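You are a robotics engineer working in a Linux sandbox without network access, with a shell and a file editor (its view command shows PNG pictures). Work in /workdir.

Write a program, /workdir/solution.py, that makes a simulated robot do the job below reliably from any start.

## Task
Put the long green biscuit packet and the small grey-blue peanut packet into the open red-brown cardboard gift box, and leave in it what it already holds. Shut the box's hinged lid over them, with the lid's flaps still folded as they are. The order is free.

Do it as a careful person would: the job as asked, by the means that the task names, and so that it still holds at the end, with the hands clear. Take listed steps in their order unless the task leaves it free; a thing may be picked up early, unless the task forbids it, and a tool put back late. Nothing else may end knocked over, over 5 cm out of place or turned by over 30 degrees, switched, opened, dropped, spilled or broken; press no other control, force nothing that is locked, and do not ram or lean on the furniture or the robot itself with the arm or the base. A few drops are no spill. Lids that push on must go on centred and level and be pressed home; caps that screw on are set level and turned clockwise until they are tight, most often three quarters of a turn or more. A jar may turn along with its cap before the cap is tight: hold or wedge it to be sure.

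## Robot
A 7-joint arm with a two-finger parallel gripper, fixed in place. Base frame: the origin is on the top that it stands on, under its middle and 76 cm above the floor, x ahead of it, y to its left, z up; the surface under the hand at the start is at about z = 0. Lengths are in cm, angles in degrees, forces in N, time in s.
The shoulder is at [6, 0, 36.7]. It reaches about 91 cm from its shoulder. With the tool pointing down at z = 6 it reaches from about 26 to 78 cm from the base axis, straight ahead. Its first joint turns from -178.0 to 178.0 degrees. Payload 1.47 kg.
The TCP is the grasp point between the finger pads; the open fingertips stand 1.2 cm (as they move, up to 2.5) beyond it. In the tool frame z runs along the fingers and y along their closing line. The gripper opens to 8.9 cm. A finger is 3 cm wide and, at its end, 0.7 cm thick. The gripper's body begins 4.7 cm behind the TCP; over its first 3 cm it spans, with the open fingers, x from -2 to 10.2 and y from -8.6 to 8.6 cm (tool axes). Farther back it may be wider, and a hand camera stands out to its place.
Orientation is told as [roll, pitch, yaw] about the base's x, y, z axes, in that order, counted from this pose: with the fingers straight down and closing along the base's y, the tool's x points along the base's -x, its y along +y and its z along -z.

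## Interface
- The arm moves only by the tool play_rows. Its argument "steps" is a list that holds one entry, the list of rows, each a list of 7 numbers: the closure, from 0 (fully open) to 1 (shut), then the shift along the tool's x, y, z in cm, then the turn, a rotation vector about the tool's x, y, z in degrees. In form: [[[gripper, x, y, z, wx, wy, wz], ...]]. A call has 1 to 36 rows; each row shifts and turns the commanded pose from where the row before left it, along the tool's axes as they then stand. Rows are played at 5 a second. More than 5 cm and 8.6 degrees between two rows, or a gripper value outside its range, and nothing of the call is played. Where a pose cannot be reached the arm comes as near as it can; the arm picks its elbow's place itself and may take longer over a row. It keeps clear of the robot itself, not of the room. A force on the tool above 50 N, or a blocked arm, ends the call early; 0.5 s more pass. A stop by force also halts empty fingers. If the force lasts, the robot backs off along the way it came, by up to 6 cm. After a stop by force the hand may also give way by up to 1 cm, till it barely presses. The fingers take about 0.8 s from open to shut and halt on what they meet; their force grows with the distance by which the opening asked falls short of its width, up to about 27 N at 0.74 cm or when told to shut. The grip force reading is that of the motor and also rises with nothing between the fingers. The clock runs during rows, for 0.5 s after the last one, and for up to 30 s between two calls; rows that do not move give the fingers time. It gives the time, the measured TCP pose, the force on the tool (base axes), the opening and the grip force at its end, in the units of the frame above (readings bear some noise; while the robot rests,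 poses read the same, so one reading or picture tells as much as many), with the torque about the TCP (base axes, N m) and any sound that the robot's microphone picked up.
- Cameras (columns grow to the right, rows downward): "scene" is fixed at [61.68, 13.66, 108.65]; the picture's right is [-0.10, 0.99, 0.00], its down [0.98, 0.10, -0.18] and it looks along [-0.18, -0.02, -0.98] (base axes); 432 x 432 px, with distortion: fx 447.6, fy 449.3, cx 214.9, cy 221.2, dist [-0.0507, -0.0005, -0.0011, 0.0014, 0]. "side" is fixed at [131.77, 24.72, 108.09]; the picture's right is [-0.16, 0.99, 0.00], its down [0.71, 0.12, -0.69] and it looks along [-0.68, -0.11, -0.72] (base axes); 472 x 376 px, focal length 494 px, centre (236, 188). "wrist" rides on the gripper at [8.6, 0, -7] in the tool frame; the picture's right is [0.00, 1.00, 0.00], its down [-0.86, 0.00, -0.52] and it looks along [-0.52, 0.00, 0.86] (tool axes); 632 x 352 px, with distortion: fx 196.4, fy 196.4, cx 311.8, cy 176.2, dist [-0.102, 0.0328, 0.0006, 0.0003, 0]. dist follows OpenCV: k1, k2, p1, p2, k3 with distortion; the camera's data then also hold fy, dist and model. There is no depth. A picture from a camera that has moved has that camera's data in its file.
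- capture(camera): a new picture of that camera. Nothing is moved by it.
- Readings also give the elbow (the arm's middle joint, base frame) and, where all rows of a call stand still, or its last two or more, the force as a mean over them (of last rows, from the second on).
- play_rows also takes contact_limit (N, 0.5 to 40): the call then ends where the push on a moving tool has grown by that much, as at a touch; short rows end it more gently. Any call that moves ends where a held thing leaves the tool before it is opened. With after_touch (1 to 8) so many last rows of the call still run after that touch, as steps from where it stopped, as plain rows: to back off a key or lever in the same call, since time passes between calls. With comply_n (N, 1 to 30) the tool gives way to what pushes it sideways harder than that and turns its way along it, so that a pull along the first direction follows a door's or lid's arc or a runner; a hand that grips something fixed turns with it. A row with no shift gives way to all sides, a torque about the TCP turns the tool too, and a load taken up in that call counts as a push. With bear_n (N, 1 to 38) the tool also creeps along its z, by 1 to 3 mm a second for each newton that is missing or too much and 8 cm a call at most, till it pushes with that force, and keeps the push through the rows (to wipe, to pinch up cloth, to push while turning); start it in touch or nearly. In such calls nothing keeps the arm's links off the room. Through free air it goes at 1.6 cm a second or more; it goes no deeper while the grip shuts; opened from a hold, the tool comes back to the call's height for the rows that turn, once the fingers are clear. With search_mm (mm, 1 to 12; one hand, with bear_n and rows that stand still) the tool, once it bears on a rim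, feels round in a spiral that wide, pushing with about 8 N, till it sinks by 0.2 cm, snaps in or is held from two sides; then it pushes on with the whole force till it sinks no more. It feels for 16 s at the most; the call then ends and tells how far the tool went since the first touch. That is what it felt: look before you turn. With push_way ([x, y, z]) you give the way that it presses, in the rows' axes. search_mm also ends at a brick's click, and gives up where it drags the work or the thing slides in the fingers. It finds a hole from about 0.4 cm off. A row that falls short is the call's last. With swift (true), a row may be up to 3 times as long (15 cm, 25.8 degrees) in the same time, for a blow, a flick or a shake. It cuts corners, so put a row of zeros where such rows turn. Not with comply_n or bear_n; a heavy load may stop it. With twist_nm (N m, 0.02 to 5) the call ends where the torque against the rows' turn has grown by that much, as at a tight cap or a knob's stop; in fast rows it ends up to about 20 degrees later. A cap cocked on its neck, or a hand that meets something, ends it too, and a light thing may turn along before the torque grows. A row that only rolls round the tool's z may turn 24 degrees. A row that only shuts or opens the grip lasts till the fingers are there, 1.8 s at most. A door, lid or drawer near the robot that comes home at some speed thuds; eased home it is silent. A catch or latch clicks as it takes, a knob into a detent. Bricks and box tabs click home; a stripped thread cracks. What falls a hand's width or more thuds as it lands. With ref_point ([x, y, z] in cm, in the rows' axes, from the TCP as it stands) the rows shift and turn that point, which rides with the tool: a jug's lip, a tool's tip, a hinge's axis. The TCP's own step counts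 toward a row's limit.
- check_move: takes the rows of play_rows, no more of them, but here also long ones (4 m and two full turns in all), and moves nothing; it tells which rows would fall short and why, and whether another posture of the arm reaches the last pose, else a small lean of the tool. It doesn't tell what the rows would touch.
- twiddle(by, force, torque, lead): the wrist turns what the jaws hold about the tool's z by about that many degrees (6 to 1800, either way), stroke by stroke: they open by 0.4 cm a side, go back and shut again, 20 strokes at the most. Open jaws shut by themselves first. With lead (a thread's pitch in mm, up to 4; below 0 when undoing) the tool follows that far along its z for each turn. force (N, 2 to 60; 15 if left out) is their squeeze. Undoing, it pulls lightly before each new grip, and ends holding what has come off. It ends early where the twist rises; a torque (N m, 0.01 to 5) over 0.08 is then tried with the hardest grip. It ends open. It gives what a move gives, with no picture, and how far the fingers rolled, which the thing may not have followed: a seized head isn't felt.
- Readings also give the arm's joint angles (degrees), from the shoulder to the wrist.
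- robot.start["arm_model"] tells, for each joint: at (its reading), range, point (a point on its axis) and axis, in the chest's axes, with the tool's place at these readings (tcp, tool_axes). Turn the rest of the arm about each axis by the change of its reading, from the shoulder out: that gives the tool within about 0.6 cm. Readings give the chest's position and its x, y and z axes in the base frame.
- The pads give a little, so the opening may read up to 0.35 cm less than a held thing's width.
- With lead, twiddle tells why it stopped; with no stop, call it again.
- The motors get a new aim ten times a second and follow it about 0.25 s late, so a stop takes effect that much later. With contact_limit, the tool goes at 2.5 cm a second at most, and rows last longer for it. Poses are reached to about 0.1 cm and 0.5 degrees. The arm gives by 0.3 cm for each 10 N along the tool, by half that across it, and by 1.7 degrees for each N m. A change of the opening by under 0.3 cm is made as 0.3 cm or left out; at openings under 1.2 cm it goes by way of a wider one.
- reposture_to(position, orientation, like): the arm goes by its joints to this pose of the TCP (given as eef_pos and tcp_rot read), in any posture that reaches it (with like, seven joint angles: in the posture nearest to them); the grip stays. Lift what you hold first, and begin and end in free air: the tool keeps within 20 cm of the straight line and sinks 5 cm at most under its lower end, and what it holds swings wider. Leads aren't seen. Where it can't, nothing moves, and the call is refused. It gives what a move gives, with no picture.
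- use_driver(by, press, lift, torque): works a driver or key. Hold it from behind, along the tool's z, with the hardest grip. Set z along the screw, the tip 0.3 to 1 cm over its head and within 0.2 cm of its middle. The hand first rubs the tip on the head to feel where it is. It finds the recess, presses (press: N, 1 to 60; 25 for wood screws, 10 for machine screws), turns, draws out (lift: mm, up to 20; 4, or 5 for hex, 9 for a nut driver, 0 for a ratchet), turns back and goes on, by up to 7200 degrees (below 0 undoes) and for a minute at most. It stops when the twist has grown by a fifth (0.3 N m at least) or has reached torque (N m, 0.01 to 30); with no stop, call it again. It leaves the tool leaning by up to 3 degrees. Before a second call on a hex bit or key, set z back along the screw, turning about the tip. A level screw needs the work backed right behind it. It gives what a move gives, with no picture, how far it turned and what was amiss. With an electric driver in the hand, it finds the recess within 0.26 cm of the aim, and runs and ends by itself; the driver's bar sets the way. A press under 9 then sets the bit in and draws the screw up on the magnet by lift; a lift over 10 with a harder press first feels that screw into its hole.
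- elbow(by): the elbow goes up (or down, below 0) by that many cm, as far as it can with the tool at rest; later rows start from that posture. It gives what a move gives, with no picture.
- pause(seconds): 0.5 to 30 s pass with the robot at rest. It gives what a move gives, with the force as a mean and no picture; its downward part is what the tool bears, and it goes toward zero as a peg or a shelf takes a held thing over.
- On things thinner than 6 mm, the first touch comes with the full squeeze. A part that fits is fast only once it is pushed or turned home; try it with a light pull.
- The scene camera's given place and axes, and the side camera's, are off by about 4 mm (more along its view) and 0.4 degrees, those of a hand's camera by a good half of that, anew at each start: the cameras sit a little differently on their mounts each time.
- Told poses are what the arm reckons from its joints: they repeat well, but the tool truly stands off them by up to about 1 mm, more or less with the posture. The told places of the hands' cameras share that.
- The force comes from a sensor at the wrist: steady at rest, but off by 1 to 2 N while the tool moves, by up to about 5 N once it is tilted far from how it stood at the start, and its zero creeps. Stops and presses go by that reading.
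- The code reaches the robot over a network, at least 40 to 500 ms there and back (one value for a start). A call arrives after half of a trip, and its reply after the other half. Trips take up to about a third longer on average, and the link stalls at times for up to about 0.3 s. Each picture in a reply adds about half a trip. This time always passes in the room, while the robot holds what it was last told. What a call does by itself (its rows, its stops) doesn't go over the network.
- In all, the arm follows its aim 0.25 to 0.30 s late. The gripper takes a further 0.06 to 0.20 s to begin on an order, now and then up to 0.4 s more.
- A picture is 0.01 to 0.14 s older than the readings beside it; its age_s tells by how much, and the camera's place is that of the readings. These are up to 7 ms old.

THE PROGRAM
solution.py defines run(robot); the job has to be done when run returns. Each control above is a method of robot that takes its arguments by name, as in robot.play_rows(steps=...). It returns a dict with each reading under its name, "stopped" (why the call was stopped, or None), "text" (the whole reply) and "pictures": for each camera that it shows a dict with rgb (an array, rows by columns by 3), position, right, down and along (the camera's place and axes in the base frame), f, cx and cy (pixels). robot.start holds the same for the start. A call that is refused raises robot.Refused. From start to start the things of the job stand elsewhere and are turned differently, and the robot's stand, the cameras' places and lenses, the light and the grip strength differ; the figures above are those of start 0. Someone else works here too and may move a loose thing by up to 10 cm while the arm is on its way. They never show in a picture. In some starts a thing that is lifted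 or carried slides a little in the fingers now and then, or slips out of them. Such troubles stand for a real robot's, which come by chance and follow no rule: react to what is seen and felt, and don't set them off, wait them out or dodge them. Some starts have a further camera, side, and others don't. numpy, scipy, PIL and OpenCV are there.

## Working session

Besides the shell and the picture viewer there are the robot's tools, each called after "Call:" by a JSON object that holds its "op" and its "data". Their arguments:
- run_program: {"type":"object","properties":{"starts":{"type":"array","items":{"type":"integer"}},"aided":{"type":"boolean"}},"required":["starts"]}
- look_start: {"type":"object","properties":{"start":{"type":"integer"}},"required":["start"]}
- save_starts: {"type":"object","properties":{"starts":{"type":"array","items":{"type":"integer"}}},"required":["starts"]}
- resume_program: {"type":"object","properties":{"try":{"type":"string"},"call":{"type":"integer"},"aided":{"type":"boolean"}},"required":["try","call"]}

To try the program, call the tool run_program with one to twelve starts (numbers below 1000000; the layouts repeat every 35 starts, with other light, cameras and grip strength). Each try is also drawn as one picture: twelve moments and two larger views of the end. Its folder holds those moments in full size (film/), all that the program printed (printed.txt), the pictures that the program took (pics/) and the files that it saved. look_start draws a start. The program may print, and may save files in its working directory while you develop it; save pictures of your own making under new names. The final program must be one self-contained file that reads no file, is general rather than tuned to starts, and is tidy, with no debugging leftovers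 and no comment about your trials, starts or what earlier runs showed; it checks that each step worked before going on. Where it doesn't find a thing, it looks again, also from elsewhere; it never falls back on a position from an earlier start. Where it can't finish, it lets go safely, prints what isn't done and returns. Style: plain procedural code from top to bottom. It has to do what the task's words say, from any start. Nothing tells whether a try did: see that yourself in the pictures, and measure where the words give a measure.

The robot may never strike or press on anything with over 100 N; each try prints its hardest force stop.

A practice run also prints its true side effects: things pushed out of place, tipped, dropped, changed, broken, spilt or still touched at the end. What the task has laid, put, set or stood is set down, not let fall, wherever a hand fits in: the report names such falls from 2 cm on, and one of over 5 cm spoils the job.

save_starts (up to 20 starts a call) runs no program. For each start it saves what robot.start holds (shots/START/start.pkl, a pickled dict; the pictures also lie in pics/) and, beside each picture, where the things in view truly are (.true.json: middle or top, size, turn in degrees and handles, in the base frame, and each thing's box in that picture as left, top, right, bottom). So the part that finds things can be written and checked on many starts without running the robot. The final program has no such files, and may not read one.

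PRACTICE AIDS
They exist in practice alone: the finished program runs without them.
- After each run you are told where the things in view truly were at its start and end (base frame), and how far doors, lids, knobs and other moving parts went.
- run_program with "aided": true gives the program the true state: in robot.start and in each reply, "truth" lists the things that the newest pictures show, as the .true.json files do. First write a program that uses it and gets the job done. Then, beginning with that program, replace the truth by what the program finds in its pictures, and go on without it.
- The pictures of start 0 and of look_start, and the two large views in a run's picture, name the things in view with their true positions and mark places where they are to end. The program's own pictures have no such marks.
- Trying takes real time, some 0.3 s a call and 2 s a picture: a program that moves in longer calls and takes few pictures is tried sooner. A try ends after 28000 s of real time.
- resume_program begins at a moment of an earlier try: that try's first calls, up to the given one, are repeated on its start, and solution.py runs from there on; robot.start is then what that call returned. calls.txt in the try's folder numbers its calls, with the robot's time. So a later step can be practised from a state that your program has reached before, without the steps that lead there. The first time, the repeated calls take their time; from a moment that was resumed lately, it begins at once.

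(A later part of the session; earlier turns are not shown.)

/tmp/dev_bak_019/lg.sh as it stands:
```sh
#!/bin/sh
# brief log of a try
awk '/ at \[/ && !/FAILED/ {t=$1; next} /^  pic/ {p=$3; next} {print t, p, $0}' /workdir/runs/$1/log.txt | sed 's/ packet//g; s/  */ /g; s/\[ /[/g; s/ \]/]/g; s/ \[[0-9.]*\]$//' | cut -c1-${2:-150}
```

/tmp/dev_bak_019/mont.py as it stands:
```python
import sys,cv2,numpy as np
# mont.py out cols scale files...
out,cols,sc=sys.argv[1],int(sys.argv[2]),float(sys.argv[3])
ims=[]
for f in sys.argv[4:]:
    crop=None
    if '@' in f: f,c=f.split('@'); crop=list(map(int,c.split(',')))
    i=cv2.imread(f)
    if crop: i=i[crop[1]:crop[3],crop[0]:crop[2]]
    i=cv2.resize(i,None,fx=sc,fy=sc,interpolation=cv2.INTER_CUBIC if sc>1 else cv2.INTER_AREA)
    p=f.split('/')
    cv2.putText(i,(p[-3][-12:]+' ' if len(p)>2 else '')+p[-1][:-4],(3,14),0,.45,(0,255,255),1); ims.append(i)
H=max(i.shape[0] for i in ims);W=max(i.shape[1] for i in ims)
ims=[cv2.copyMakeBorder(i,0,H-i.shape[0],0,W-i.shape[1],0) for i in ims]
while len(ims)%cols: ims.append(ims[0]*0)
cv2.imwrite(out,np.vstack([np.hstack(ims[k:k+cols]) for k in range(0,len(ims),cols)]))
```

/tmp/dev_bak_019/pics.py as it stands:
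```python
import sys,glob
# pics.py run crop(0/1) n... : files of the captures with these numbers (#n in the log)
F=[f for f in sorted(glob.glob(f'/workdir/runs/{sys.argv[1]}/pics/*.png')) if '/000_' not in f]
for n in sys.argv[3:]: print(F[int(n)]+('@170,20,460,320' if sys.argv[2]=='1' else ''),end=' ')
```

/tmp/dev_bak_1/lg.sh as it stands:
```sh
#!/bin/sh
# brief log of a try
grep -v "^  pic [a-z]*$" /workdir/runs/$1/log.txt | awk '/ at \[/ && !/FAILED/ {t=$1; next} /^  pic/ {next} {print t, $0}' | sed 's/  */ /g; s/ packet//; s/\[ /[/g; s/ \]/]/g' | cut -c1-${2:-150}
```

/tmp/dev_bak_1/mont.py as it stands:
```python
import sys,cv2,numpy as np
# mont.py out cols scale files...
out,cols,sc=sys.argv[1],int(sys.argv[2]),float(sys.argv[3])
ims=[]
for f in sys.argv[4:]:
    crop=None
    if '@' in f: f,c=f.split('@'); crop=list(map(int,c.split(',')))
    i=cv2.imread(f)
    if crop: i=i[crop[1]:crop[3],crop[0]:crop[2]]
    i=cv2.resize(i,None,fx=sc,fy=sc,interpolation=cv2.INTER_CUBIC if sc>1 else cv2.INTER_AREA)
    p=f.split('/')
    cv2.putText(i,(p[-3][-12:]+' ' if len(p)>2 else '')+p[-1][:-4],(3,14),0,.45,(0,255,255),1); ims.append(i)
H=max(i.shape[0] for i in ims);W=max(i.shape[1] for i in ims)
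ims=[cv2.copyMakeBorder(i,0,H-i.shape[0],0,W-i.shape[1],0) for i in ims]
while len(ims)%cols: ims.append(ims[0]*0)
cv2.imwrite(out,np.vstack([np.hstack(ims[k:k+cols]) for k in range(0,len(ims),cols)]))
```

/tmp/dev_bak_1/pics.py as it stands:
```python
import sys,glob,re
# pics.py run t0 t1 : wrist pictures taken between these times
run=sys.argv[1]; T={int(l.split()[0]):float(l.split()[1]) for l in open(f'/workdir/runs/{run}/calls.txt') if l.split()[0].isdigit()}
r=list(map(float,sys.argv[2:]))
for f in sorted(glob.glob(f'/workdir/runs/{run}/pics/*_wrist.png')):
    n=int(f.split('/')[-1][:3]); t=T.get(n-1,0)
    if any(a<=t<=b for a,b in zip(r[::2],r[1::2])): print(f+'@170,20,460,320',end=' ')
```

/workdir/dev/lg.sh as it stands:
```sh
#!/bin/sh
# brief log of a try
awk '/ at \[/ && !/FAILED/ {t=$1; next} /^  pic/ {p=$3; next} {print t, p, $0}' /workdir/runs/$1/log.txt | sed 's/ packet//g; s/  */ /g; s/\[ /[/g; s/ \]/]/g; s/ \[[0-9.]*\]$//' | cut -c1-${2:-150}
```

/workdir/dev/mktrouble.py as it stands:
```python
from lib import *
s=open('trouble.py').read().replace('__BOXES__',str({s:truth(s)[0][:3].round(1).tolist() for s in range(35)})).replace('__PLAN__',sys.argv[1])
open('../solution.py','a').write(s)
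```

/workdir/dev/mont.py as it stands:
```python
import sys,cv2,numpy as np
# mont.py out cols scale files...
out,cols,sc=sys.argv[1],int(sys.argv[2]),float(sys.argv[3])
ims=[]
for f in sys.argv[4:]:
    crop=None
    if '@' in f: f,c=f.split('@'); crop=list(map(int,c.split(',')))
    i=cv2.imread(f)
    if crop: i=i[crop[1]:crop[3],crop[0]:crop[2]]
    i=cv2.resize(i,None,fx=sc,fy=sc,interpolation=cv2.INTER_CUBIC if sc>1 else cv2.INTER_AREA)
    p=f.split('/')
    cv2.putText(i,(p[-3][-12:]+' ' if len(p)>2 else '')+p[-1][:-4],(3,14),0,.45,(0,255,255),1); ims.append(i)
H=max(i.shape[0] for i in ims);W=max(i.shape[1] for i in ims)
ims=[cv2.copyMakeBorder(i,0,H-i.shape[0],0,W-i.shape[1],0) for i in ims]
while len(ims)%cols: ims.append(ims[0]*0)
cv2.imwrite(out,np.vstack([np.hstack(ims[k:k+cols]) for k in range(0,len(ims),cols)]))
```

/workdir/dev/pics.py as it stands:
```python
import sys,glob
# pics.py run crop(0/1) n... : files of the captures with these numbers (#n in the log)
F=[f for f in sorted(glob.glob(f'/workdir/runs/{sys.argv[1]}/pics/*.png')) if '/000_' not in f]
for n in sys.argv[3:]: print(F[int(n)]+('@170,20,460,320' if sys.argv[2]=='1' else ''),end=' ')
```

```bash
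cd /workdir/dev; ./lg.sh 022_start176 170 | sed -n '/TROUBLE/,$p' | head -90
```

```text
61.9 #15 TROUBLE drop
61.9 #15 in_reach () -> True
73.8 #15 in_reach () -> True
79.3 #16 held [1.02 0.4 0.89] swing -3.4 q 0.33
79.3 #16 lay_in_box (biscuit) -> False
79.3 #16 in_reach () -> True
96.3 #17 fit_packet (biscuit [73.05 -16.13 138.9 100.] 6.00 -0.70) -> ([70. -14.13 136. 1.3] 0.79)
96.3 #17_in_box (biscuit) -> [70. -14.13 136. 1.4]
96.3 #17 plan_transfer (biscuit [70. -14.13 136. 1.4]) -> ([174.27 -10.85 0.32 0.52 3.73 -0.03 2.95 -86.44 -15.91 -1.89] 16.05)
126.5 #18 fit_box 1 ([72.98 -16.21 138.9 100.] 0.84) before 105/127 after 106
126.5 #18 box_moved () -> False
130.7 #18 132.6 at [69.93, -14.27, 3.62] [0.4, -11.0, -139.8] gap 7.32 F [-0.4, 0.2, 0.7] J [-8, 66, -3, 61, -7, 59, -46] FAILED [69.87 -14.23 2.36] stopped in row 7: the
137.3 #19 fit_packet (biscuit [73.05 -16.13 138.9 100.] 6.00 -0.70) -> ([69.85 -14.13 136. 2.3] 0.77)
137.3 #19_in_box (biscuit) -> [69.85 -14.13 136. 1.4]
137.3 #19 plan_transfer (biscuit [69.85 -14.13 136. 1.4]) -> ([8.93 24.75 -4.19 0.31 2.42 -0.03 2.87 122.29 31.35 -0.76] 17.29)
167.3 #20 fit_box 1 ([72.68 -16.06 139.25 100.] 0.59) before 63/77 after 71
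167.3 #20 box_moved () -> False
169.6 #20 171.6 at [70.07, -13.92, 7.09] [-2.5, 23.9, 55.8] gap 7.68 F [-2.1, 6.0, 24.8] J [1, 66, -12, 58, -13, 66, 125] FAILED [69.61 -14.34 5.33] None
169.6 #20 172.8 at [69.04, -14.57, 4.72] [-2.3, 25.0, 55.5] gap 7.36 F [0.2, -0.3, 3.0] J [1, 68, -12, 60, -13, 64, 126] FAILED [69.61 -14.34 2.83] stopped in row 3: the 
176.7 #21 fit_packet (biscuit [73.05 -16.13 138.9 100.] 6.00 -0.70) -> ([69.05 -13.83 136. 3.3] 0.74)
176.7 #21_in_box (biscuit) -> [69.05 -13.83 136. 1.4]
176.7 #21 plan_transfer (biscuit [69.05 -13.83 136. 1.4]) -> ([188.66 -19.97 -0.56 0.23 2.06 -0.18 3.21 -84.23 -23.17 8.02] 18.87)
206.6 #22 fit_box 1 ([72.45 -15.9 139.65 100.] 0.88) before 102/127 after 112
206.6 #22 box_moved () -> False
209.0 #22 211.0 at [69.34, -13.84, 6.7] [-1.8, -19.5, -124.8] gap 7.64 F [-3.0, 4.1, 23.3] J [-4, 66, -5, 58, -12, 68, -56] FAILED [68.9 -14.06 5.03] None
209.0 #22 212.2 at [69.39, -13.96, 6.79] [-2.2, -19.5, -124.7] gap 7.28 F [-0.5, -0.2, 1.0] J [-4, 66, -5, 57, -12, 69, -56] FAILED [68.9 -14.06 2.53] stopped in row 2: t
216.4 #23 fit_packet (biscuit [73.05 -16.13 138.9 100.] 6.00 -0.70) -> ([69.05 -13.73 136. 1.3] 0.77)
216.4 #23_in_box (biscuit) -> [69.05 -13.73 136. 1.4]
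216.4 #23 plan_transfer (biscuit [69.05 -13.73 136. 1.4]) -> ([182.78 3.24 0.87 0.07 1.42 0.4 3.73 175.64 9.68 12.84] 20.10)
242.2 #24 fit_box 1 ([72.37 -16.05 140.05 100.] 0.69) before 71/96 after 83
242.2 #24 box_moved () -> False
244.9 #24 247.0 at [69.39, -13.84, 6.72] [-0.8, 3.8, -130.8] gap 7.8 F [-9.4, -0.1, 29.4] J [-16, 54, 4, 80, 1, 45, -64] FAILED [69.07 -13.68 4.73] None
244.9 #24 248.2 at [69.46, -13.78, 6.89] [-1.4, 3.9, -130.6] gap 7.44 F [-3.5, 0.5, 5.3] J [-16, 55, 4, 79, 1, 46, -64] FAILED [69.07 -13.68 2.23] stopped in row 3: the f
252.1 #25 fit_packet (biscuit [73.05 -16.13 138.9 100.] 6.00 -0.70) -> ([69.45 -13.83 136. 3.3] 0.78)
252.1 #25_in_box (biscuit) -> [69.45 -13.83 136. 1.4]
252.1 #25 plan_transfer (biscuit [69.45 -13.83 136. 1.4]) -> ([-3. -6.92 -1.53 0.11 3.68 0.07 3.12 -84.56 -14.93 -1.12] 19.84)
280.4 #26 fit_box 1 ([72.22 -16.5 140.05 100.] 0.44) before 17/54 after 52
280.4 #26 box_moved () -> False
280.4 #26 283.0 at [70.02, -14.01, 10.08] [-3.0, -4.7, 43.1] gap 7.32 F [-3.1, 1.9, 26.1] J [-13, 49, 0, 84, 4, 41, 122] FAILED [69.38 -13.81 8.] None
280.4 #26 285.3 at [68.31, -14.55, 25.97] [-0.3, -9.1, 42.8] gap 7.32 F [-0.9, 0.0, 0.1] J [-17, 33, 2, 85, 8, 58, 118] FAILED [69.15 -13.95 28.] None
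288.5 #27 fit_packet (biscuit [73.05 -16.13 138.9 100.] 6.00 -0.70) -> ([69.05 -14.23 132. 2.3] 0.77)
288.5 #27_in_box (biscuit) -> [69.05 -14.23 132. 1.4]
288.5 #27 plan_transfer (biscuit [69.05 -14.23 132. 1.4]) -> ([165.09 -11. -0.72 0.27 2.95 0.29 2.87 -94.73 -18.13 4.15] 20.32)
315.5 #28 fit_box 1 ([73.2 -15.98 134.8 100.] 0.74) before 82/116 after 89
315.5 #28 box_moved () -> False
317.9 #28 320.0 at [69.36, -14.39, 6.61] [-2.2, -10.1, -152.3] gap 7.68 F [-4.0, 0.5, 24.3] J [-10, 64, -1, 60, -4, 65, -37] FAILED [68.91 -14.32 4.89] None
317.9 #28 321.2 at [69.31, -14.44, 6.47] [-2.4, -10.2, -152.3] gap 7.36 F [-0.4, 0.1, 0.6] J [-11, 64, -1, 59, -4, 66, -37] FAILED [68.91 -14.32 2.39] stopped in row 2: t
325.6 #29 fit_packet (biscuit [73.05 -16.13 138.9 100.] 6.00 -0.70) -> ([69.2 -14.28 132. 2.3] 0.77)
325.6 #29_in_box (biscuit) -> [69.2 -14.28 132. 1.4]
325.6 #29 plan_transfer (biscuit [69.2 -14.28 132. 1.4]) -> ([8.97 27.17 -4.13 0.23 2.14 -0.06 2.84 110.63 30.07 -2.93] 20.87)
354.9 #30 fit_box 1 ([73.2 -15.53 135.5 100.] 0.36) before 23/73 after 43
354.9 #30 box_moved () -> False
357.5 #30 359.0 at [69.88, -13.56, 8.17] [-4.9, 29.0, 50.6] gap 7.51 F [1.8, 12.0, 36.7] J [3, 69, -14, 52, -14, 73, 131] FAILED [68.94 -14.48 5.35] None
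357.5 #30 360.2 at [69.76, -13.75, 7.97] [-4.4, 29.5, 50.5] gap 7.36 F [-0.5, 0.2, 0.6] J [3, 70, -14, 51, -14, 74, 130] FAILED [68.94 -14.48 2.85] stopped in row 3: the 
364.2 #31 fit_packet (biscuit [73.05 -16.13 138.9 100.] 6.00 -0.70) -> ([68.65 -14.93 130. 2.3] 0.75)
364.2 #31_in_box (biscuit) -> [68.65 -14.93 130. 1.4]
364.2 #34 find_packets (peanut) -> (([26.2 4.8 340. 1.3] 0.87) ([-6.2 -51.6 260. 1.3] 0.58) ([-16.4 -46.8 280. 1.3] 0.58) ([-27.2 2.4 280. 1.3] 0.54))
375.1 #36 fit_packet (peanut [26.2 4.8 340. 1.3] 14.00) -> ([25.8 6.15 338. 1.3] 0.87)
375.1 #36 fit_packet (peanut [26.2 4.8 340. 1.3] 14.00) -> ([25.8 6.3 338. 1.3] 0.87)
375.1 #36 right_colour (peanut [25.8 6.15 338. 1.3]) -> True
375.1 #36 plan_transfer (peanut [25.8 6.15 338. 1.3]) -> ([1.74 -13.9 0.95 0.13 1.13 0.22 3.25 -91.93 -18.38 6.26] 2.16)
385.8 #37 fit_packet (peanut [25.8 6.15 338. 1.3] 3.00) -> ([26. 5.95 338. 1.3] 0.85)
385.8 #37 lies_at (peanut [25.8 6.15 338. 1.3]) -> True
397.2 #39 held [0.13 -0.13 0.26] swing -0.2 q 0.84
399.8 #39 plan_place (peanut <15>) -> ([1.01 0.11 3.12 -91.29 -17.75 5.71] 1.50)
399.8 #39 in_reach () -> True
410.9 #40 held [0.34 -0.04 -0.27] swing -0.6 q 0.68
410.9 #41 fit_box 1 ([71.85 -17.55 137. 100.] 0.18) before 9/25 after 21
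410.9 #41 box_moved () -> True
410.9 #44 find_boxes (100.00) -> (([73.9 -16.5 136. 100.] 0.23) ([73.9 -16.1 136. 100.] 0.22) ([-12.1 -66.5 184. 100.] 0.18) ([-12.1 -66.5 6. 100.] 0.18))
420.5 #47 find_boxes (100.00) -> (([73.9 -16.5 136. 100.] 0.40) ([73.9 -16.5 136. 100.] 0.40) ([-11.7 -66.5 366. 100.] 0.17) ([-11.7 -66.5 6. 100.] 0.17))
429.1 #48 in_reach () -> False
429.1 #48 in_reach () -> False
429.1 #49 fit_box 2 ([72.1 -17.4 137.15 100.] 0.82) before 133/179 after 147
429.1 #49 fit_box_and_lid ([73.9 -16.5 136. 100.]) -> ([71.8 -17.7 137.15 92.] 0.95)
429.1 #49 inspect_box ([73.9 -16.5 136. 100.]) -> ({} {})
429.1 #49 plan_place (peanut <15>) -> ([1.04 0.34 3.12 -93.83 -20.83 5.66] 1.53)
429.1 #49 in_reach () -> True
446.4 #50 held [-0.14 -0.08 0.29] swing 0.3 q 0.83
446.4 #51 fit_box 1 ([73.37 -16.13 137.9 92.] 0.29) before 30/32 after 35
446.4 #51 box_moved () -> False
449.9 #52 held [-0.05 0.04 0.1] swing 0.1 q 0.75
457.9 #52 lay_in_box (peanut) -> True
461.9 #53 fit_packet (peanut [71.8 -17.7 137.15 92.] 6.00 -0.70) -> ([70.9 -18.1 318. 2.3] 0.88)
461.9 #53_in_box (peanut) -> [70.9 -18.1 318. 2.8]
461.9 #53 plan_lid () -> ([0.1 10.99 -90.37 -5.05 0.18] 0.01)
466.1 #54 fit_box 1 ([72.1 -17.4 137.15 92.] 0.43) before 34/63 after 51
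466.1 #54 box_moved () -> False
470.2 #54 476.6 at [72.78, -16.57, 16.32] [0.4, -5.2, -133.4] gap 0.0 F [-1.3, -0.3, 1.4] J [-12, 58, -1, 55, -4, 69, -58] FAILED [74.69 -14.43 8.69] stopped in row 12: t
481.8 #55 fit_lid ([71.8 -17.7 137.15 92.] <66>) -> [71.8 -17.7 137.15 0.]
```

```bash
cd /workdir/dev; ./lg.sh 022_start177 150 | sed -n '/TROUBLE/,$p' | head -70; echo; ./lg.sh 022_start175 130 | sed -n '/TROUBLE/,$p' | head -32
```

```text
125.0 #28 TROUBLE drop
125.0 #28 in_reach () -> True
133.9 #28 in_reach () -> True
139.9 #29 held [0.86 0.13 0.72] swing -1.6 q 0.44
139.9 #30 box_moved () -> False
139.9 #30 plan_place (peanut <15>) -> ([3.26 0.11 3.16 -91.55 -19.96 -1.13] 1.43)
139.9 #30 in_reach () -> True
149.5 #31 held [0.33 0.41 0.31] swing -0.5 q 0.92
149.5 #32 box_moved () -> False
152.9 #33 held [1.33 0.8 1.38] swing -1.0 q 0.29
152.9 #33 lay_in_box (peanut) -> False
155.3 #33 in_reach () -> True
170.3 #34 fit_packet (peanut [43.03 17.47 158. 100.] 6.00 -0.70) -> ([40.38 16.02 152. 2.3] 0.73)
170.3 #34_in_box (peanut) -> [40.38 16.02 152. 3.5]
170.3 #34 plan_transfer (peanut [40.38 16.02 152. 3.5]) -> ([181.53 -18.6 1.75 0.79 3.04 0.43 3.26 -94.29 -20.09 0.49] 3.13)
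192.5 #35 fit_box 1 ([43.1 17.32 157.65 100.] 0.82) before 111/141 after 115
192.5 #35 box_moved () -> False
204.9 #37 held [0.22 0.24 1.01] swing -0.8 q 0.74
207.6 #37 plan_place (peanut <15>) -> ([3.25 0.3 3.17 -91.02 -21.62 -2.21] 1.45)
207.6 #37 in_reach () -> True
216.2 #38 held [-1.23 -0.79 1.44] swing 0.0 q 0.43
216.2 #39 fit_box 1 ([43.03 17.17 156.5 100.] 0.50) before 59/68 after 60
216.2 #39 box_moved () -> False
216.2 #39 plan_place (peanut <15>) -> ([3.28 0.29 3.15 -92.03 -21.51 1.46] 1.44)
216.2 #39 in_reach () -> True
225.6 #40 held [-0.46 -0.51 0.04] swing -0.4 q 0.88
225.6 #41 fit_box 1 ([43.18 17.32 157.25 100.] 0.50) before 59/69 after 60
225.6 #41 box_moved () -> False
228.9 #42 held [-0.31 -0.35 0.48] swing -0.3 q 0.48
228.9 #42 lay_in_box (peanut) -> False
231.3 #42 in_reach () -> True
245.0 #43 fit_packet (peanut [43.03 17.47 158. 100.] 6.00 -0.70) -> ([42.53 21.47 172. 1.3] 0.71)
245.0 #43_in_box (peanut) -> [42.53 21.47 172. 2.96]
245.0 #43 plan_transfer (peanut [42.53 21.47 172. 2.96]) -> ([175.22 -13.92 1.6 0.32 3.14 0.06 3.4 -89.85 -19.12 3.12] 2.90)
253.4 #44 fit_box 1 ([43.18 17.32 157.25 100.] 0.85) before 120/143 after 122
253.4 #44 box_moved () -> False
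266.0 #46 held [1.08 0.54 1.1] swing -3.3 q 0.50
276.8 #47 fit_packet (peanut [43.03 17.47 158. 100.] 6.00 -0.70) -> ([42.23 21.22 170. 1.3] 0.75)
276.8 #47_in_box (peanut) -> [42.23 21.22 170. 3.08]
276.8 #47 plan_transfer (peanut [42.23 21.22 170. 3.08]) -> ([-1.03 13.42 -0.5 0.18 2. 0.34 3.62 171.42 10.43 13.08] 2.88)
299.8 #48 fit_box 1 ([42.96 17.46 157.95 100.] 0.57) before 66/79 after 68
299.8 #48 box_moved () -> False
312.5 #50 held [0.14 0.03 -0.07] swing -0.2 q 0.94
315.2 #50 plan_place (peanut <15>) -> ([1.69 0.36 3.47 159.4 12.58 10.6] 1.72)
315.2 #50 in_reach () -> True
323.9 #51 held [-0.02 0.01 0.] swing 0.0 q 0.81
323.9 #52 fit_box 1 ([42.81 17.18 158.35 100.] 0.34) before 35/43 after 41
323.9 #52 box_moved () -> False
327.7 #53 held [0.13 0.05 -0.1] swing -0.3 q 0.90
335.6 #53 lay_in_box (peanut) -> True
338.9 #54 fit_packet (peanut [43.03 17.47 158. 100.] 6.00 -0.70) -> ([40.78 18.97 228. 4.3] 0.89)
338.9 #54_in_box (peanut) -> [40.78 18.97 228. 3.15]
338.9 #54 plan_lid () -> ([0.03 11.05 -89.19 -3.85 0.42] 0.00)
345.1 #55 fit_box 1 ([43.19 17.39 157.25 100.] 0.52) before 61/70 after 62
345.1 #55 box_moved () -> False
349.4 #55 359.7 at [44.62, 21.48, 9.01] [0.3, -3.9, -111.1] gap 0.0 F [-0.7, -0.5, 2.0] J [23, 23, 6, 132, -11, 29, -30] FAILED [44.6 21.49 8.67] stop
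365.0 #56 fit_lid ([43.03 17.47 158. 100.] <66>) -> [43.03 17.47 158. 0.]

64.5 #15 TROUBLE drop
73.4 #15 in_reach () -> True
79.8 #16 held [1.25 0.61 0.62] swing -3.3 q 0.50
79.8 #17 box_moved () -> False
79.8 #17 plan_place (biscuit <15>) -> ([3.66 0.01 1.89 -85.43 -26.76 -5.88] 0.51)
79.8 #17 in_reach () -> True
91.0 #18 held [1.39 0.12 0.64] swing -1.5 q 0.92
91.0 #19 box_moved () -> False
91.0 #19 plan_place (biscuit <15>) -> ([3.85 0.02 1.42 -84.07 -34.42 -9.49] 0.46)
91.0 #19 in_reach () -> True
101.1 #20 held [0.82 0.09 0.37] swing -0.6 q 0.97
101.1 #21 box_moved () -> False
101.1 #21 plan_place (biscuit <15>) -> ([3.86 -0. 1.39 -82.83 -38.9 -10.05] 0.50)
101.1 #21 in_reach () -> True
113.2 #22 held [0.43 -0.1 0.14] swing -0.5 q 0.97
113.2 #23 box_moved () -> False
116.8 #24 held [-0.65 0.8 -0.59] swing -2.4 q 0.29
116.8 #24 lay_in_box (biscuit) -> False
119.5 #24 in_reach () -> True
135.6 #25 fit_packet (biscuit [37.12 21.02 35.6 100.] 6.00 -0.70) -> ([39.97 15.07 88. 4.3] 0.23)
140.5 #26 fit_packet (biscuit [37.12 21.02 35.6 100.] 6.00 -0.70) -> ([39.72 14.67 82. 4.3] 0.25)
140.5 #26_in_box (biscuit) -> None
140.5 #29 find_packets (biscuit) -> (([41.8 10.8 300. 1.3] 0.57) ([79. 23.4 340. 1.3] 0.30) ([75.4 -2.4 80. 1.3] 0.29) ([-11.6 40.
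149.4 #31 fit_packet (biscuit [41.8 10.8 300. 1.3] 14.00) -> ([41.15 11.6 302. 1.3] 0.71)
149.4 #31 fit_packet (biscuit [41.8 10.8 300. 1.3] 14.00) -> ([41.15 11.6 302. 1.3] 0.68)
149.4 #31 right_colour (biscuit [41.15 11.6 302. 1.3]) -> True
149.4 #31 plan_transfer (biscuit [41.15 11.6 302. 1.3]) -> ([180.19 0.23 3.42 0.15 3.31 -0.22 3.08 -88.24 -18.97 -2.17] 11.19)
149.4 #31 awkward 9.69
149.4 #31 plan_drag (biscuit [41.15 11.6 302. 1.3]) -> ((([48.13 10.59 28.] <3>) ([43.8 11.26 11.05] <3>) ([42.52 11.46 6.05] <3>)
184.0 #32 fit_packet (biscuit [41.15 11.6 302. 1.3] 3.00) -> ([41.25 11.55 302. 1.3] 0.74)
184.0 #32 lies_at (biscuit [41.15 11.6 302. 1.3]) -> True
197.3 #35 find_packets (biscuit) -> (([46.6 7.2 300. 1.3] 0.79) ([76. -2.4 80. 1.3] 0.29) ([32.8 10.8 80. 1.3] 0.22) ([16. 22.2 22
```

```bash
cd /workdir/dev; python3 mont.py /tmp/m.png 2 1 $(python3 pics.py 022_start176 0 55 17) $(python3 pics.py 022_start177 0 56 34)
```

```text
(no output)
```

View /tmp/m.png

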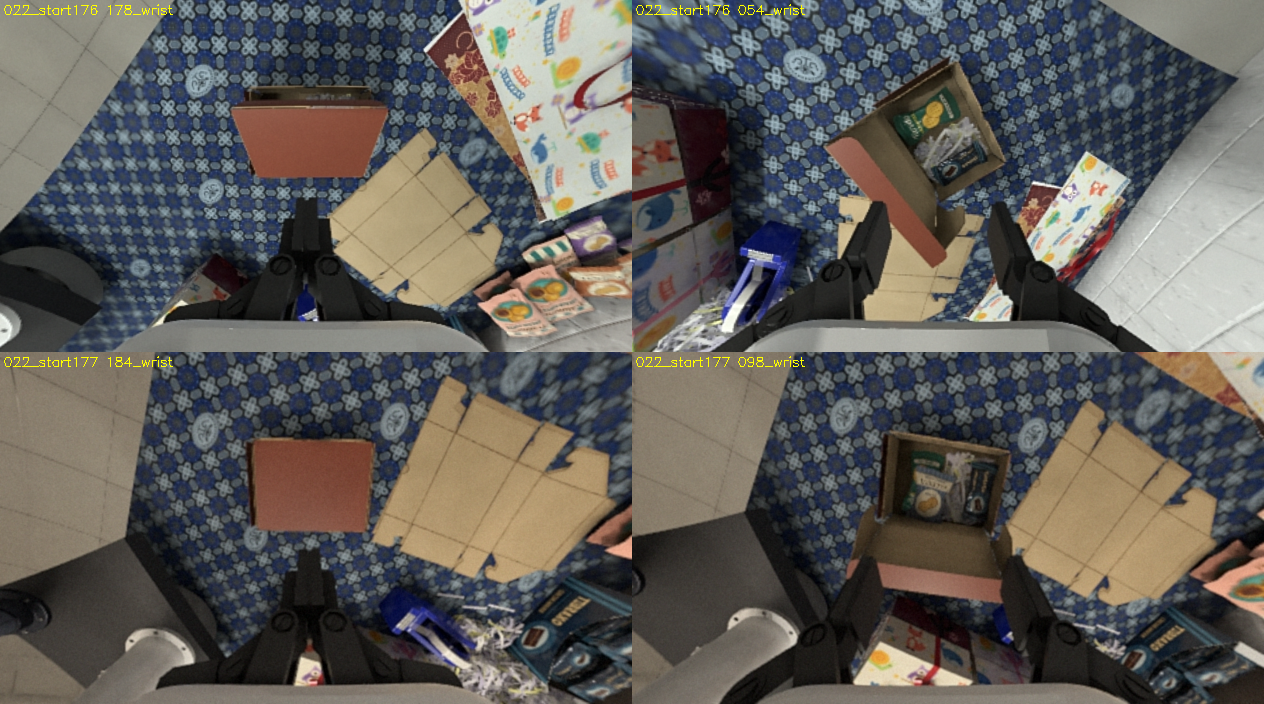

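```bash
cd /workdir/dev; wc -l p*.py; cat p4_job.py
```

```text
  276 p1_model.py
  302 p2_vision.py
  277 p3_plan.py
  429 p4_job.py
    4 pics.py
 1288 total

# ---------------------------------------------------------------- moving and looking

def measured_pose(reply):
    return np.array(reply["eef_pos"], float), turn("xyz", reply["tcp_rot"]) @ TOOL_DOWN


def rows_through(job, poses, step, gaps=None):
    """Rows that take the commanded pose through the poses, each at its opening, and one that stands still."""
    (position, rotation), rows = job["pose"], []
    for (goal, goal_rotation), gap in zip(poses, itertools.repeat(job["gap"]) if gaps is None else gaps):
        closure, shift = float(np.clip(1.0 - gap / FULL_GAP, 0, 1)), goal - position
        twist = Rotation.from_matrix(rotation.T @ goal_rotation).as_rotvec(degrees=True)
        count = int(max(np.linalg.norm(shift) / step, np.linalg.norm(twist) / (2.0 * step))) + 1
        for _ in range(count):
            rows.append([closure, *(shift @ rotation / count).tolist(), *(twist / count).tolist()])
            rotation = rotation @ Rotation.from_rotvec(twist / count, degrees=True).as_matrix()
        position = goal
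    return rows + [[closure] + [0.0] * 6]


def arrived(job, reply, pose):
    """Notes where the arm is after a call and tells whether it came to the pose."""
    position, rotation = measured_pose(reply)
    there = (not reply["stopped"] and np.linalg.norm(position - pose[0]) < 1.2
             and Rotation.from_matrix(rotation.T @ pose[1]).magnitude() < np.radians(4.0))
    job.update(reply=reply, pose=pose if there else (position, rotation))
    return there


def move(job, poses, step=4.0, gaps=None, **limits):
    """Takes the tool along straight lines through the poses; tells whether it got to the last."""
    rows = rows_through(job, poses, step, gaps)
    if gaps is not None:
        job["gap"] = gaps[-1]
    for first in range(0, len(rows), 36):
        reply = job["robot"].play_rows(steps=[rows[first:first + 36]], **limits)
        if reply["stopped"]:
            break
    return arrived(job, reply, poses[-1])


def in_reach(job, poses):
    rows = rows_through(job, poses, 30.0)[:-1]
    return "would fall short" not in job["robot"].check_move(steps=[rows])


def set_gap(job, gap):
    move(job, [job["pose"]], gaps=[gap])


def rise(job):
    position, rotation = job["pose"]
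    return position[2] > CRUISE - 1.0 or move(job, [(at_cruise(position), rotation)])


def joints_for(job, pose):
    return inverse(job["arm"], pose[0][None], pose[1][None])[0][0]


def reposture(job, pose):
    orientation = Rotation.from_matrix(pose[1] @ TOOL_DOWN).as_euler("xyz", degrees=True)
    try:
        reply = job["robot"].reposture_to(position=pose[0].tolist(), orientation=orientation.tolist(),
                                          like=joints_for(job, pose).tolist())
    except job["robot"].Refused:
        return False
    return arrived(job, reply, pose)


def swing_to(job, pose):
    """Goes by the joints, from cruising height, to a pose at cruising height, with the elbow up.
    Where the arm finds no such way, it goes in a straight line: from here, or else from a roomier place."""
    rise(job)
    if job["pose"][0][2] < CRUISE - 3.0:
        return False
    if reposture(job, pose):
        return True
    if not in_reach(job, [pose]):
        reposture(job, (at_cruise(ahead(bearing_of(pose[0]), 42.0)), pose[1]))
    return in_reach(job, [pose]) and move(job, [pose])


def carry_to(job, pose, then):
    """Carries a held packet to a pose from which the pose then is in reach: in a straight line,
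    bent round the robot's column where it must be, or else by the joints."""
    rise(job)
    shares = np.linspace(0, 1, 9)[1:-1, None]
    joints = np.array(job["reply"]["joint angles"])
    rotations = forward(job["arm"], joints + shares * (joints_for(job, pose) - joints))[1]
    spokes = [position[:2] - job["arm"]["point"][0, :2] for position in (job["pose"][0], pose[0])]
    line = spokes[0] + shares * (spokes[1] - spokes[0])
    least = np.interp(shares, [0, 0.25, 0.75, 1], [np.hypot(*spokes[0]), 28.0, 28.0, np.hypot(*spokes[1])]).clip(0, 28)
    line = unit(line) * np.maximum(np.linalg.norm(line, axis=1, keepdims=True), least) + job["arm"]["point"][0, :2]
    path = [(np.r_[point, CRUISE], rotation) for point, rotation in zip(line, rotations)] + [pose]
    return move(job, path) if in_reach(job, path + [then]) else swing_to(job, pose)


def look(job, camera="wrist", hide_held=True):
    picture, reply = job["robot"].capture(camera=camera)["pictures"][camera], job["reply"]
    position, rotation = measured_pose(reply)
    centres, radii = hand_balls(reply["finger_gap"])
    if hide_held and job["held"] is not None:
        centres = np.vstack([centres, 0.8 * job["held"] + 0.2 * job["held"][MIDDLE]])
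        radii = np.r_[radii, np.full(len(PACKET_GRID), 1.7)]
    links, link_radii = link_balls(job["arm"], np.array([reply["joint angles"]]))
    view = make_view(picture, np.vstack([centres @ rotation.T + position, links[0]]),
                     np.r_[radii + 0.15, link_radii], camera == "wrist")
    return corrected(view, job["mount"]) if camera == "wrist" else view


def look_around(job):
    return [look(job, camera) for camera in job["cameras"]]


def look_closely(job, target, heading, spread, slant=0.0):
    """Two views of a target from side by side; what stands up around it is noted as in the way."""
    position, rotation = plan_look(job, target, heading, spread, slant)
    swing_to(job, (position, rotation))
    views = [look(job)]
    if job["held"] is None and move(job, [(position + STEREO_BASE * rotation[:, 1] * [1, 1, 0], rotation)]):
        views.append(look(job))
        job["raised"].append((views[0]["eye"], raised_points(*views)))
    return views


def update_room(job):
    """Adds the newly seen raised points to the things in the way, but none that may belong to the box or the robot."""
    for eye, points in job["raised"]:
        sights = eye + (points - eye) * (np.arange(0.0, 22.0)[:, None, None] - eye[2]) / (points[:, 2:] - eye[2])
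        apart = distance_at(job["card"], to_frame(job["box"], sights)).min(0) > 2.0
        job["things"] = np.vstack([job["things"], points[apart & (points[:, 2] > 3.5) & (stand_distance(points) > 2.5)]])
    job.update(raised=[], room=room_field(job["things"]))


def lookouts(job):
    """Yields views from all cameras: from where the arm is, then from three other places."""
    yield look_around(job)
    for bearing in (0.0, 50.0, -50.0):
        swing_to(job, plan_look(job, ahead(bearing, 45.0), bearing, 30.0))
        yield look_around(job)


# ---------------------------------------------------------------- where things are

def set_box(job, box):
    change = np.full(4, np.inf) if job["box"] is None else np.abs(wrap(box - job["box"]))
    if change[3] > 1.0:
        job["card"] = box_field(box[3])
    job.update(box=box, confirmed=(change < [0.6, 0.6, 3.0, 1.0]).all())


def inspect_box(job, guess):
    """Looks at a guessed box from two sides; returns the views if the box is there."""
    views = []
    for side in (-110.0, 110.0):
        views += look_closely(job, np.r_[guess[:2], 7.0], bearing_of(guess) + side, 30.0, 30.0)
    if not job["mount"].any():
        job["mount"] = mount_error(views, guess)
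        views = [corrected(view, job["mount"]) for view in views]
    box, fit = fit_box_and_lid(views, guess)
    if fit < 0.55:
        job["raised"] = []
        return None
    set_box(job, box)
    update_room(job)
    return views


def locate_box(job):
    """Finds and measures the box; returns the views taken on the way, or None."""
    for overview in lookouts(job):
        for guess, fit in find_boxes(overview, LID_OPEN if job["box"] is None else job["box"][3])[:1]:
            views = inspect_box(job, guess) if fit > 0.25 else None
            if views:
                return overview + views[::2]
    return None


def box_moved(job):
    """Whether the hand's camera shows that the box is not where it was measured.
    A place that has just been measured twice in a row is not doubted again."""
    if job.pop("confirmed", False):
        return False
    view = look(job)
    (score,), (total,) = card_agreement(card_sights([view], job["box"], 0.35), job["box"][None])
    if total < 25.0:
        return False
    box, fit = fit_box([view], job["box"])
    best = fit * max(total, 120.0)
    far = np.linalg.norm(box[:2] - job["box"][:2]) > 1.1 or abs(box[2] - job["box"][2]) > 7.0
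    return (far and best - score > 0.2 * total) or best < 0.1 * total


def locate_packet(job, name, earlier):
    """Finds a packet and measures it from close by; returns (x, y, yaw, z) and the new views, or None twice."""
    for overview, side in zip(lookouts(job), (0.0, 90.0, -90.0, 0.0)):
        for guess, likeness in find_packets(overview + earlier, name)[:2]:
            if likeness < 0.35:
                continue
            views = look_closely(job, np.r_[guess[:2], PACKET_FACE], bearing_of(guess) + side, 60.0)
            update_room(job)
            fits = [(*fit_packet([view], name, guess, 14.0, [PACKET_FACE]), view) for view in views]
            packet, likeness, view = max(fits, key=lambda fit: fit[1])
            if likeness > 0.62 and right_colour(view, name, packet):
                return packet, overview + views
        earlier = []
    return None, None


def lies_at(job, name, packet):
    """Whether the hand's camera shows a packet still where it was measured.
    A place that has been measured twice in a row is not doubted again."""
    if job["doubted"] is not None and np.linalg.norm(job["doubted"] - packet[:2]) < 0.8:
        return True
    seen, likeness = fit_packet([look(job)], name, packet, 3.0, [packet[3]], yaws=packet[2] + np.arange(-20, 21, 10))
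    there = likeness > 0.42 and np.linalg.norm(seen[:2] - packet[:2]) < 1.2 and abs(wrap(seen[2] - packet[2])) < 13.0
    job["doubted"] = None if there else packet[:2]
    return there


def look_at_box(job, side=0.0):
    """A view from above the box, with the hand turned by about side from its present heading."""
    heading = np.degrees(np.arctan2(job["pose"][1][1, 0], job["pose"][1][0, 0]))
    heading += np.copysign(side, job["reply"]["joint angles"][6])
    swing_to(job, plan_look(job, np.r_[job["box"][:2], 3.0], heading, 60.0))
    return look(job)


def packet_in_box(job, name):
    """The packet (x, y, yaw, z), if it is seen to lie inside the box from one of two sides."""
    for side in (0.0, 70.0):
        packet, likeness = fit_packet([look_at_box(job, side)], name, job["box"], 6.0, [1.3, 2.3, 3.3, 4.3], -0.7)
        if likeness > 0.5:
            under = to_frame(job["box"], from_frame(packet, PACKET_GRID * [*PACKETS[name]["size"], 0]))
            return np.r_[packet[:3], PACKET_FACE + np.percentile(support_height(job, under), 60)]
    return None


# ---------------------------------------------------------------- the steps of the job

def hand_view(job):
    """A view of the hand's camera in the tool's frame."""
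    position, rotation = measured_pose(job["reply"])
    view = look(job, hide_held=False)
    return dict(view, eye=(view["eye"] - position) @ rotation, axes=view["axes"] @ rotation)


def still_held(job, most_slide, least_match):
    """Whether the packet is seen in the fingers, slid by no more than that; notes how it lies in them."""
    view = hand_view(job)
    held, match = follow_held(job["last view"], view, job["held"])
    if match < least_match or np.linalg.norm(held[MIDDLE] - job["held"][MIDDLE]) > most_slide:
        return False
    job.update({"held": held, "last view": view})
    return True


def let_go(job, name):
    set_gap(job, PACKETS[name]["size"][0] + RELEASE)
    job["held"] = None


def lower_to(job, pose):
    """Feels its way down to a pose; returns how far above it the tool is to stay, or None if a thing is in the way."""
    if move(job, [pose], 0.35, contact_limit=3.0):
        return 0.0
    short = job["pose"][0] - pose[0]
    return short[2] + 0.1 if np.linalg.norm(short) < 0.9 else None


def close_on(job, name, packet, rotation):
    """Lowers the open fingers beside a packet and closes them with their tips skimming what it lies on."""
    gaps = np.linspace(PACKETS[name]["size"][0] + APPROACH, PACKETS[name]["hold"], 10)
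    positions = [astride(packet, rotation[None], gap)[0] for gap in gaps]
    move(job, [(positions[0] + 2.5 * UP, rotation)], 1.5)
    short = lower_to(job, (positions[0], rotation))
    return short is not None and move(job, [(position + short * UP, rotation) for position in positions], gaps=gaps)


def drag_clear(job, name, packet, views, awkward):
    """Draws a packet that is hard to grasp to a freer place; tells whether that was tried."""
    path, cost, afterwards = plan_drag(job, name, packet, views)
    if cost > min(2.0 + awkward, STRAIN_LIMIT) or afterwards > 0.8 * awkward or not swing_to(job, path[0]):
        return False
    if move(job, path[1:2], gaps=[0.0]) and lies_at(job, name, packet) and move(job, path[2:3], 1.5):
        short = lower_to(job, path[3])
        if short is not None and move(job, [(path[4][0] + short * UP, path[4][1])], 0.5, contact_limit=6.0):
            move(job, path[5:], 2.0)
            return True
    move(job, path[2::-1], 2.0)
    return True


def pick_up(job, name, packet, values, from_box):
    """Grasps a packet and lifts it to cruising height; returns the poses by which it came up, or None."""
    (rotation,), (position,), (way,) = grasp_poses(name, packet, values)
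    path = [(position + share * way, rotation) for share in (0.0, 0.2, 0.33, 1.0)]
    if not swing_to(job, path[3]):
        return None
    if np.linalg.norm(packet[:2] - job["box"][:2]) < 32.0 and box_moved(job):
        locate_box(job)
        return None
    there = move(job, path[1:2], gaps=[PACKETS[name]["size"][0] + APPROACH])
    if there and (from_box or lies_at(job, name, packet)) and close_on(job, name, packet, rotation):
        job["last view"] = hand_view(job)
        job["held"] = held_points(name, packet, values, rotation[None], job["pose"][0][None])[0]
        if move(job, path[2:3], 1.5) and still_held(job, 1.35, 0.6):
            move(job, path[3:], 3.0)
            return path
        put_back(job, name, path[:2])
    job["failed"].append(path[0])
    move(job, path[1:])
    return None


def put_back(job, name, path):
    move(job, path[:0:-1])
    move(job, path[:1], 0.5, contact_limit=4.0)
    let_go(job, name)


def lay_in_box(job, name):
    """Lays the held packet in the box and lets go of it; tells whether it did."""
    def slid():
        return np.linalg.norm(job["held"] - planned, axis=1).max() > 1.0

    for _ in range(6):
        planned = job["held"]
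        values, cost = plan_place(job, name, planned)
        if cost > STRAIN_LIMIT:
            return False
        (position,), (rotation,) = place_poses(job, planned[None], values[None])
        there = carry_to(job, (at_cruise(position), rotation), (position, rotation))
        if not still_held(job, 3.0, 0.42):
            return False
        if box_moved(job):
            if not locate_box(job):
                return False
        elif there and not slid() and move(job, [(position + 4.0 * UP, rotation)], 2.5):
            if not still_held(job, 2.0, 0.6):
                return False
            if not slid():
                move(job, [(position, rotation)], 0.5, contact_limit=4.0)
            if job["pose"][0][2] < position[2] + 1.0:
                let_go(job, name)
                clear = (job["pose"][0] + CLEAR_OF_PACKET * UP, rotation)
                move(job, [clear, clear], 1.2, gaps=[job["gap"], PACKETS[name]["hold"]])
                return True
    return False


def pack(job, name, earlier):
    """Puts one packet into the box; tells whether it is seen to lie there.
    One that has slipped out of the fingers into the box is taken up again and laid down, if it can be."""
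    inside = None
    for attempt in range(8):
        packet, views = locate_packet(job, name, earlier) if inside is None else (inside, None)
        if packet is None:
            break
        earlier = []
        values, cost = plan_transfer(job, name, packet)
        awkward = grasp_strain(job, name, packet, values[None, :4])[0]
        if inside is None and awkward > 1.2 + 0.5 * attempt and drag_clear(job, name, packet, views, awkward):
            continue
        if cost > STRAIN_LIMIT:
            break
        path = pick_up(job, name, packet, values[None, :4], inside is not None)
        laid = path is not None and lay_in_box(job, name)
        if path is not None and not laid:
            carry_to(job, path[-1], path[0])
            put_back(job, name, path)
            move(job, path[1:])
        if path is not None or inside is not None:
            inside = packet_in_box(job, name)
        if laid and inside is not None:
            break
    if inside is not None:
        x, y, _ = to_frame(job["box"], [inside[0], inside[1], 0.0])
        job["packed"][name] = np.array([x, y, inside[2] - job["box"][2], inside[3]])
    return inside is not None


def shut_lid(job):
    """Pushes the lid shut from behind with the shut fingers; tells whether it is seen to be shut."""
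    for _ in range(3):
        values, cost = plan_lid(job)
        if cost > STRAIN_LIMIT:
            return False

        def pose(lid, clear=0.0):
            (position,), (rotation,), _ = lid_poses(job, values[None], lid, clear)
            return position, rotation

        start, rotation = pose(job["box"][3], LID_CLEAR)
        job["gap"] = 0.0
        if not swing_to(job, (at_cruise(start), rotation)) or box_moved(job):
            if not locate_box(job):
                return False
            continue
        set_gap(job, 0.0)
        if move(job, [(start, rotation)], 1.5):
            arc = [pose(lid) for lid in np.linspace(job["box"][3], 0.0, 16)]
            move(job, arc + [pose(0.0, -0.25)], 1.5, contact_limit=7.0)
        position = job["pose"][0]
        move(job, [(position + 2.0 * UP, rotation)], 1.0)
        angle = fit_lid([look_at_box(job)], job["box"], np.arange(0.0, 131.0, 2.0))[3]
        if angle <= 4.0:
            return True
        set_box(job, np.r_[job["box"][:3], max(angle + 4.0, 20.0)])
    return False


def run(robot):
    job = dict(robot=robot, arm=arm_chain(robot.start), cameras=list(robot.start["pictures"]), reply=robot.start,
               pose=measured_pose(robot.start), gap=FULL_GAP, mount=np.zeros(6), held=None, box=None,
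               raised=[], things=np.zeros((0, 3)), packed={}, failed=[], doubted=None)
    views = locate_box(job)
    if not views:
        print("Not done: the gift box was not found; nothing is packed and the lid is not shut.")
        return
    missing = [name for name in PACKETS if not pack(job, name, views)]
    if missing:
        print("Not done: the " + " and the ".join(missing) + " could not be put into the box; its lid is left open.")
    elif not shut_lid(job):
        print("Not done: both packets are in the box, but its lid is not shut.")
    else:
        print("Done: both packets are in the box and its lid is shut.")
    rise(job)
```

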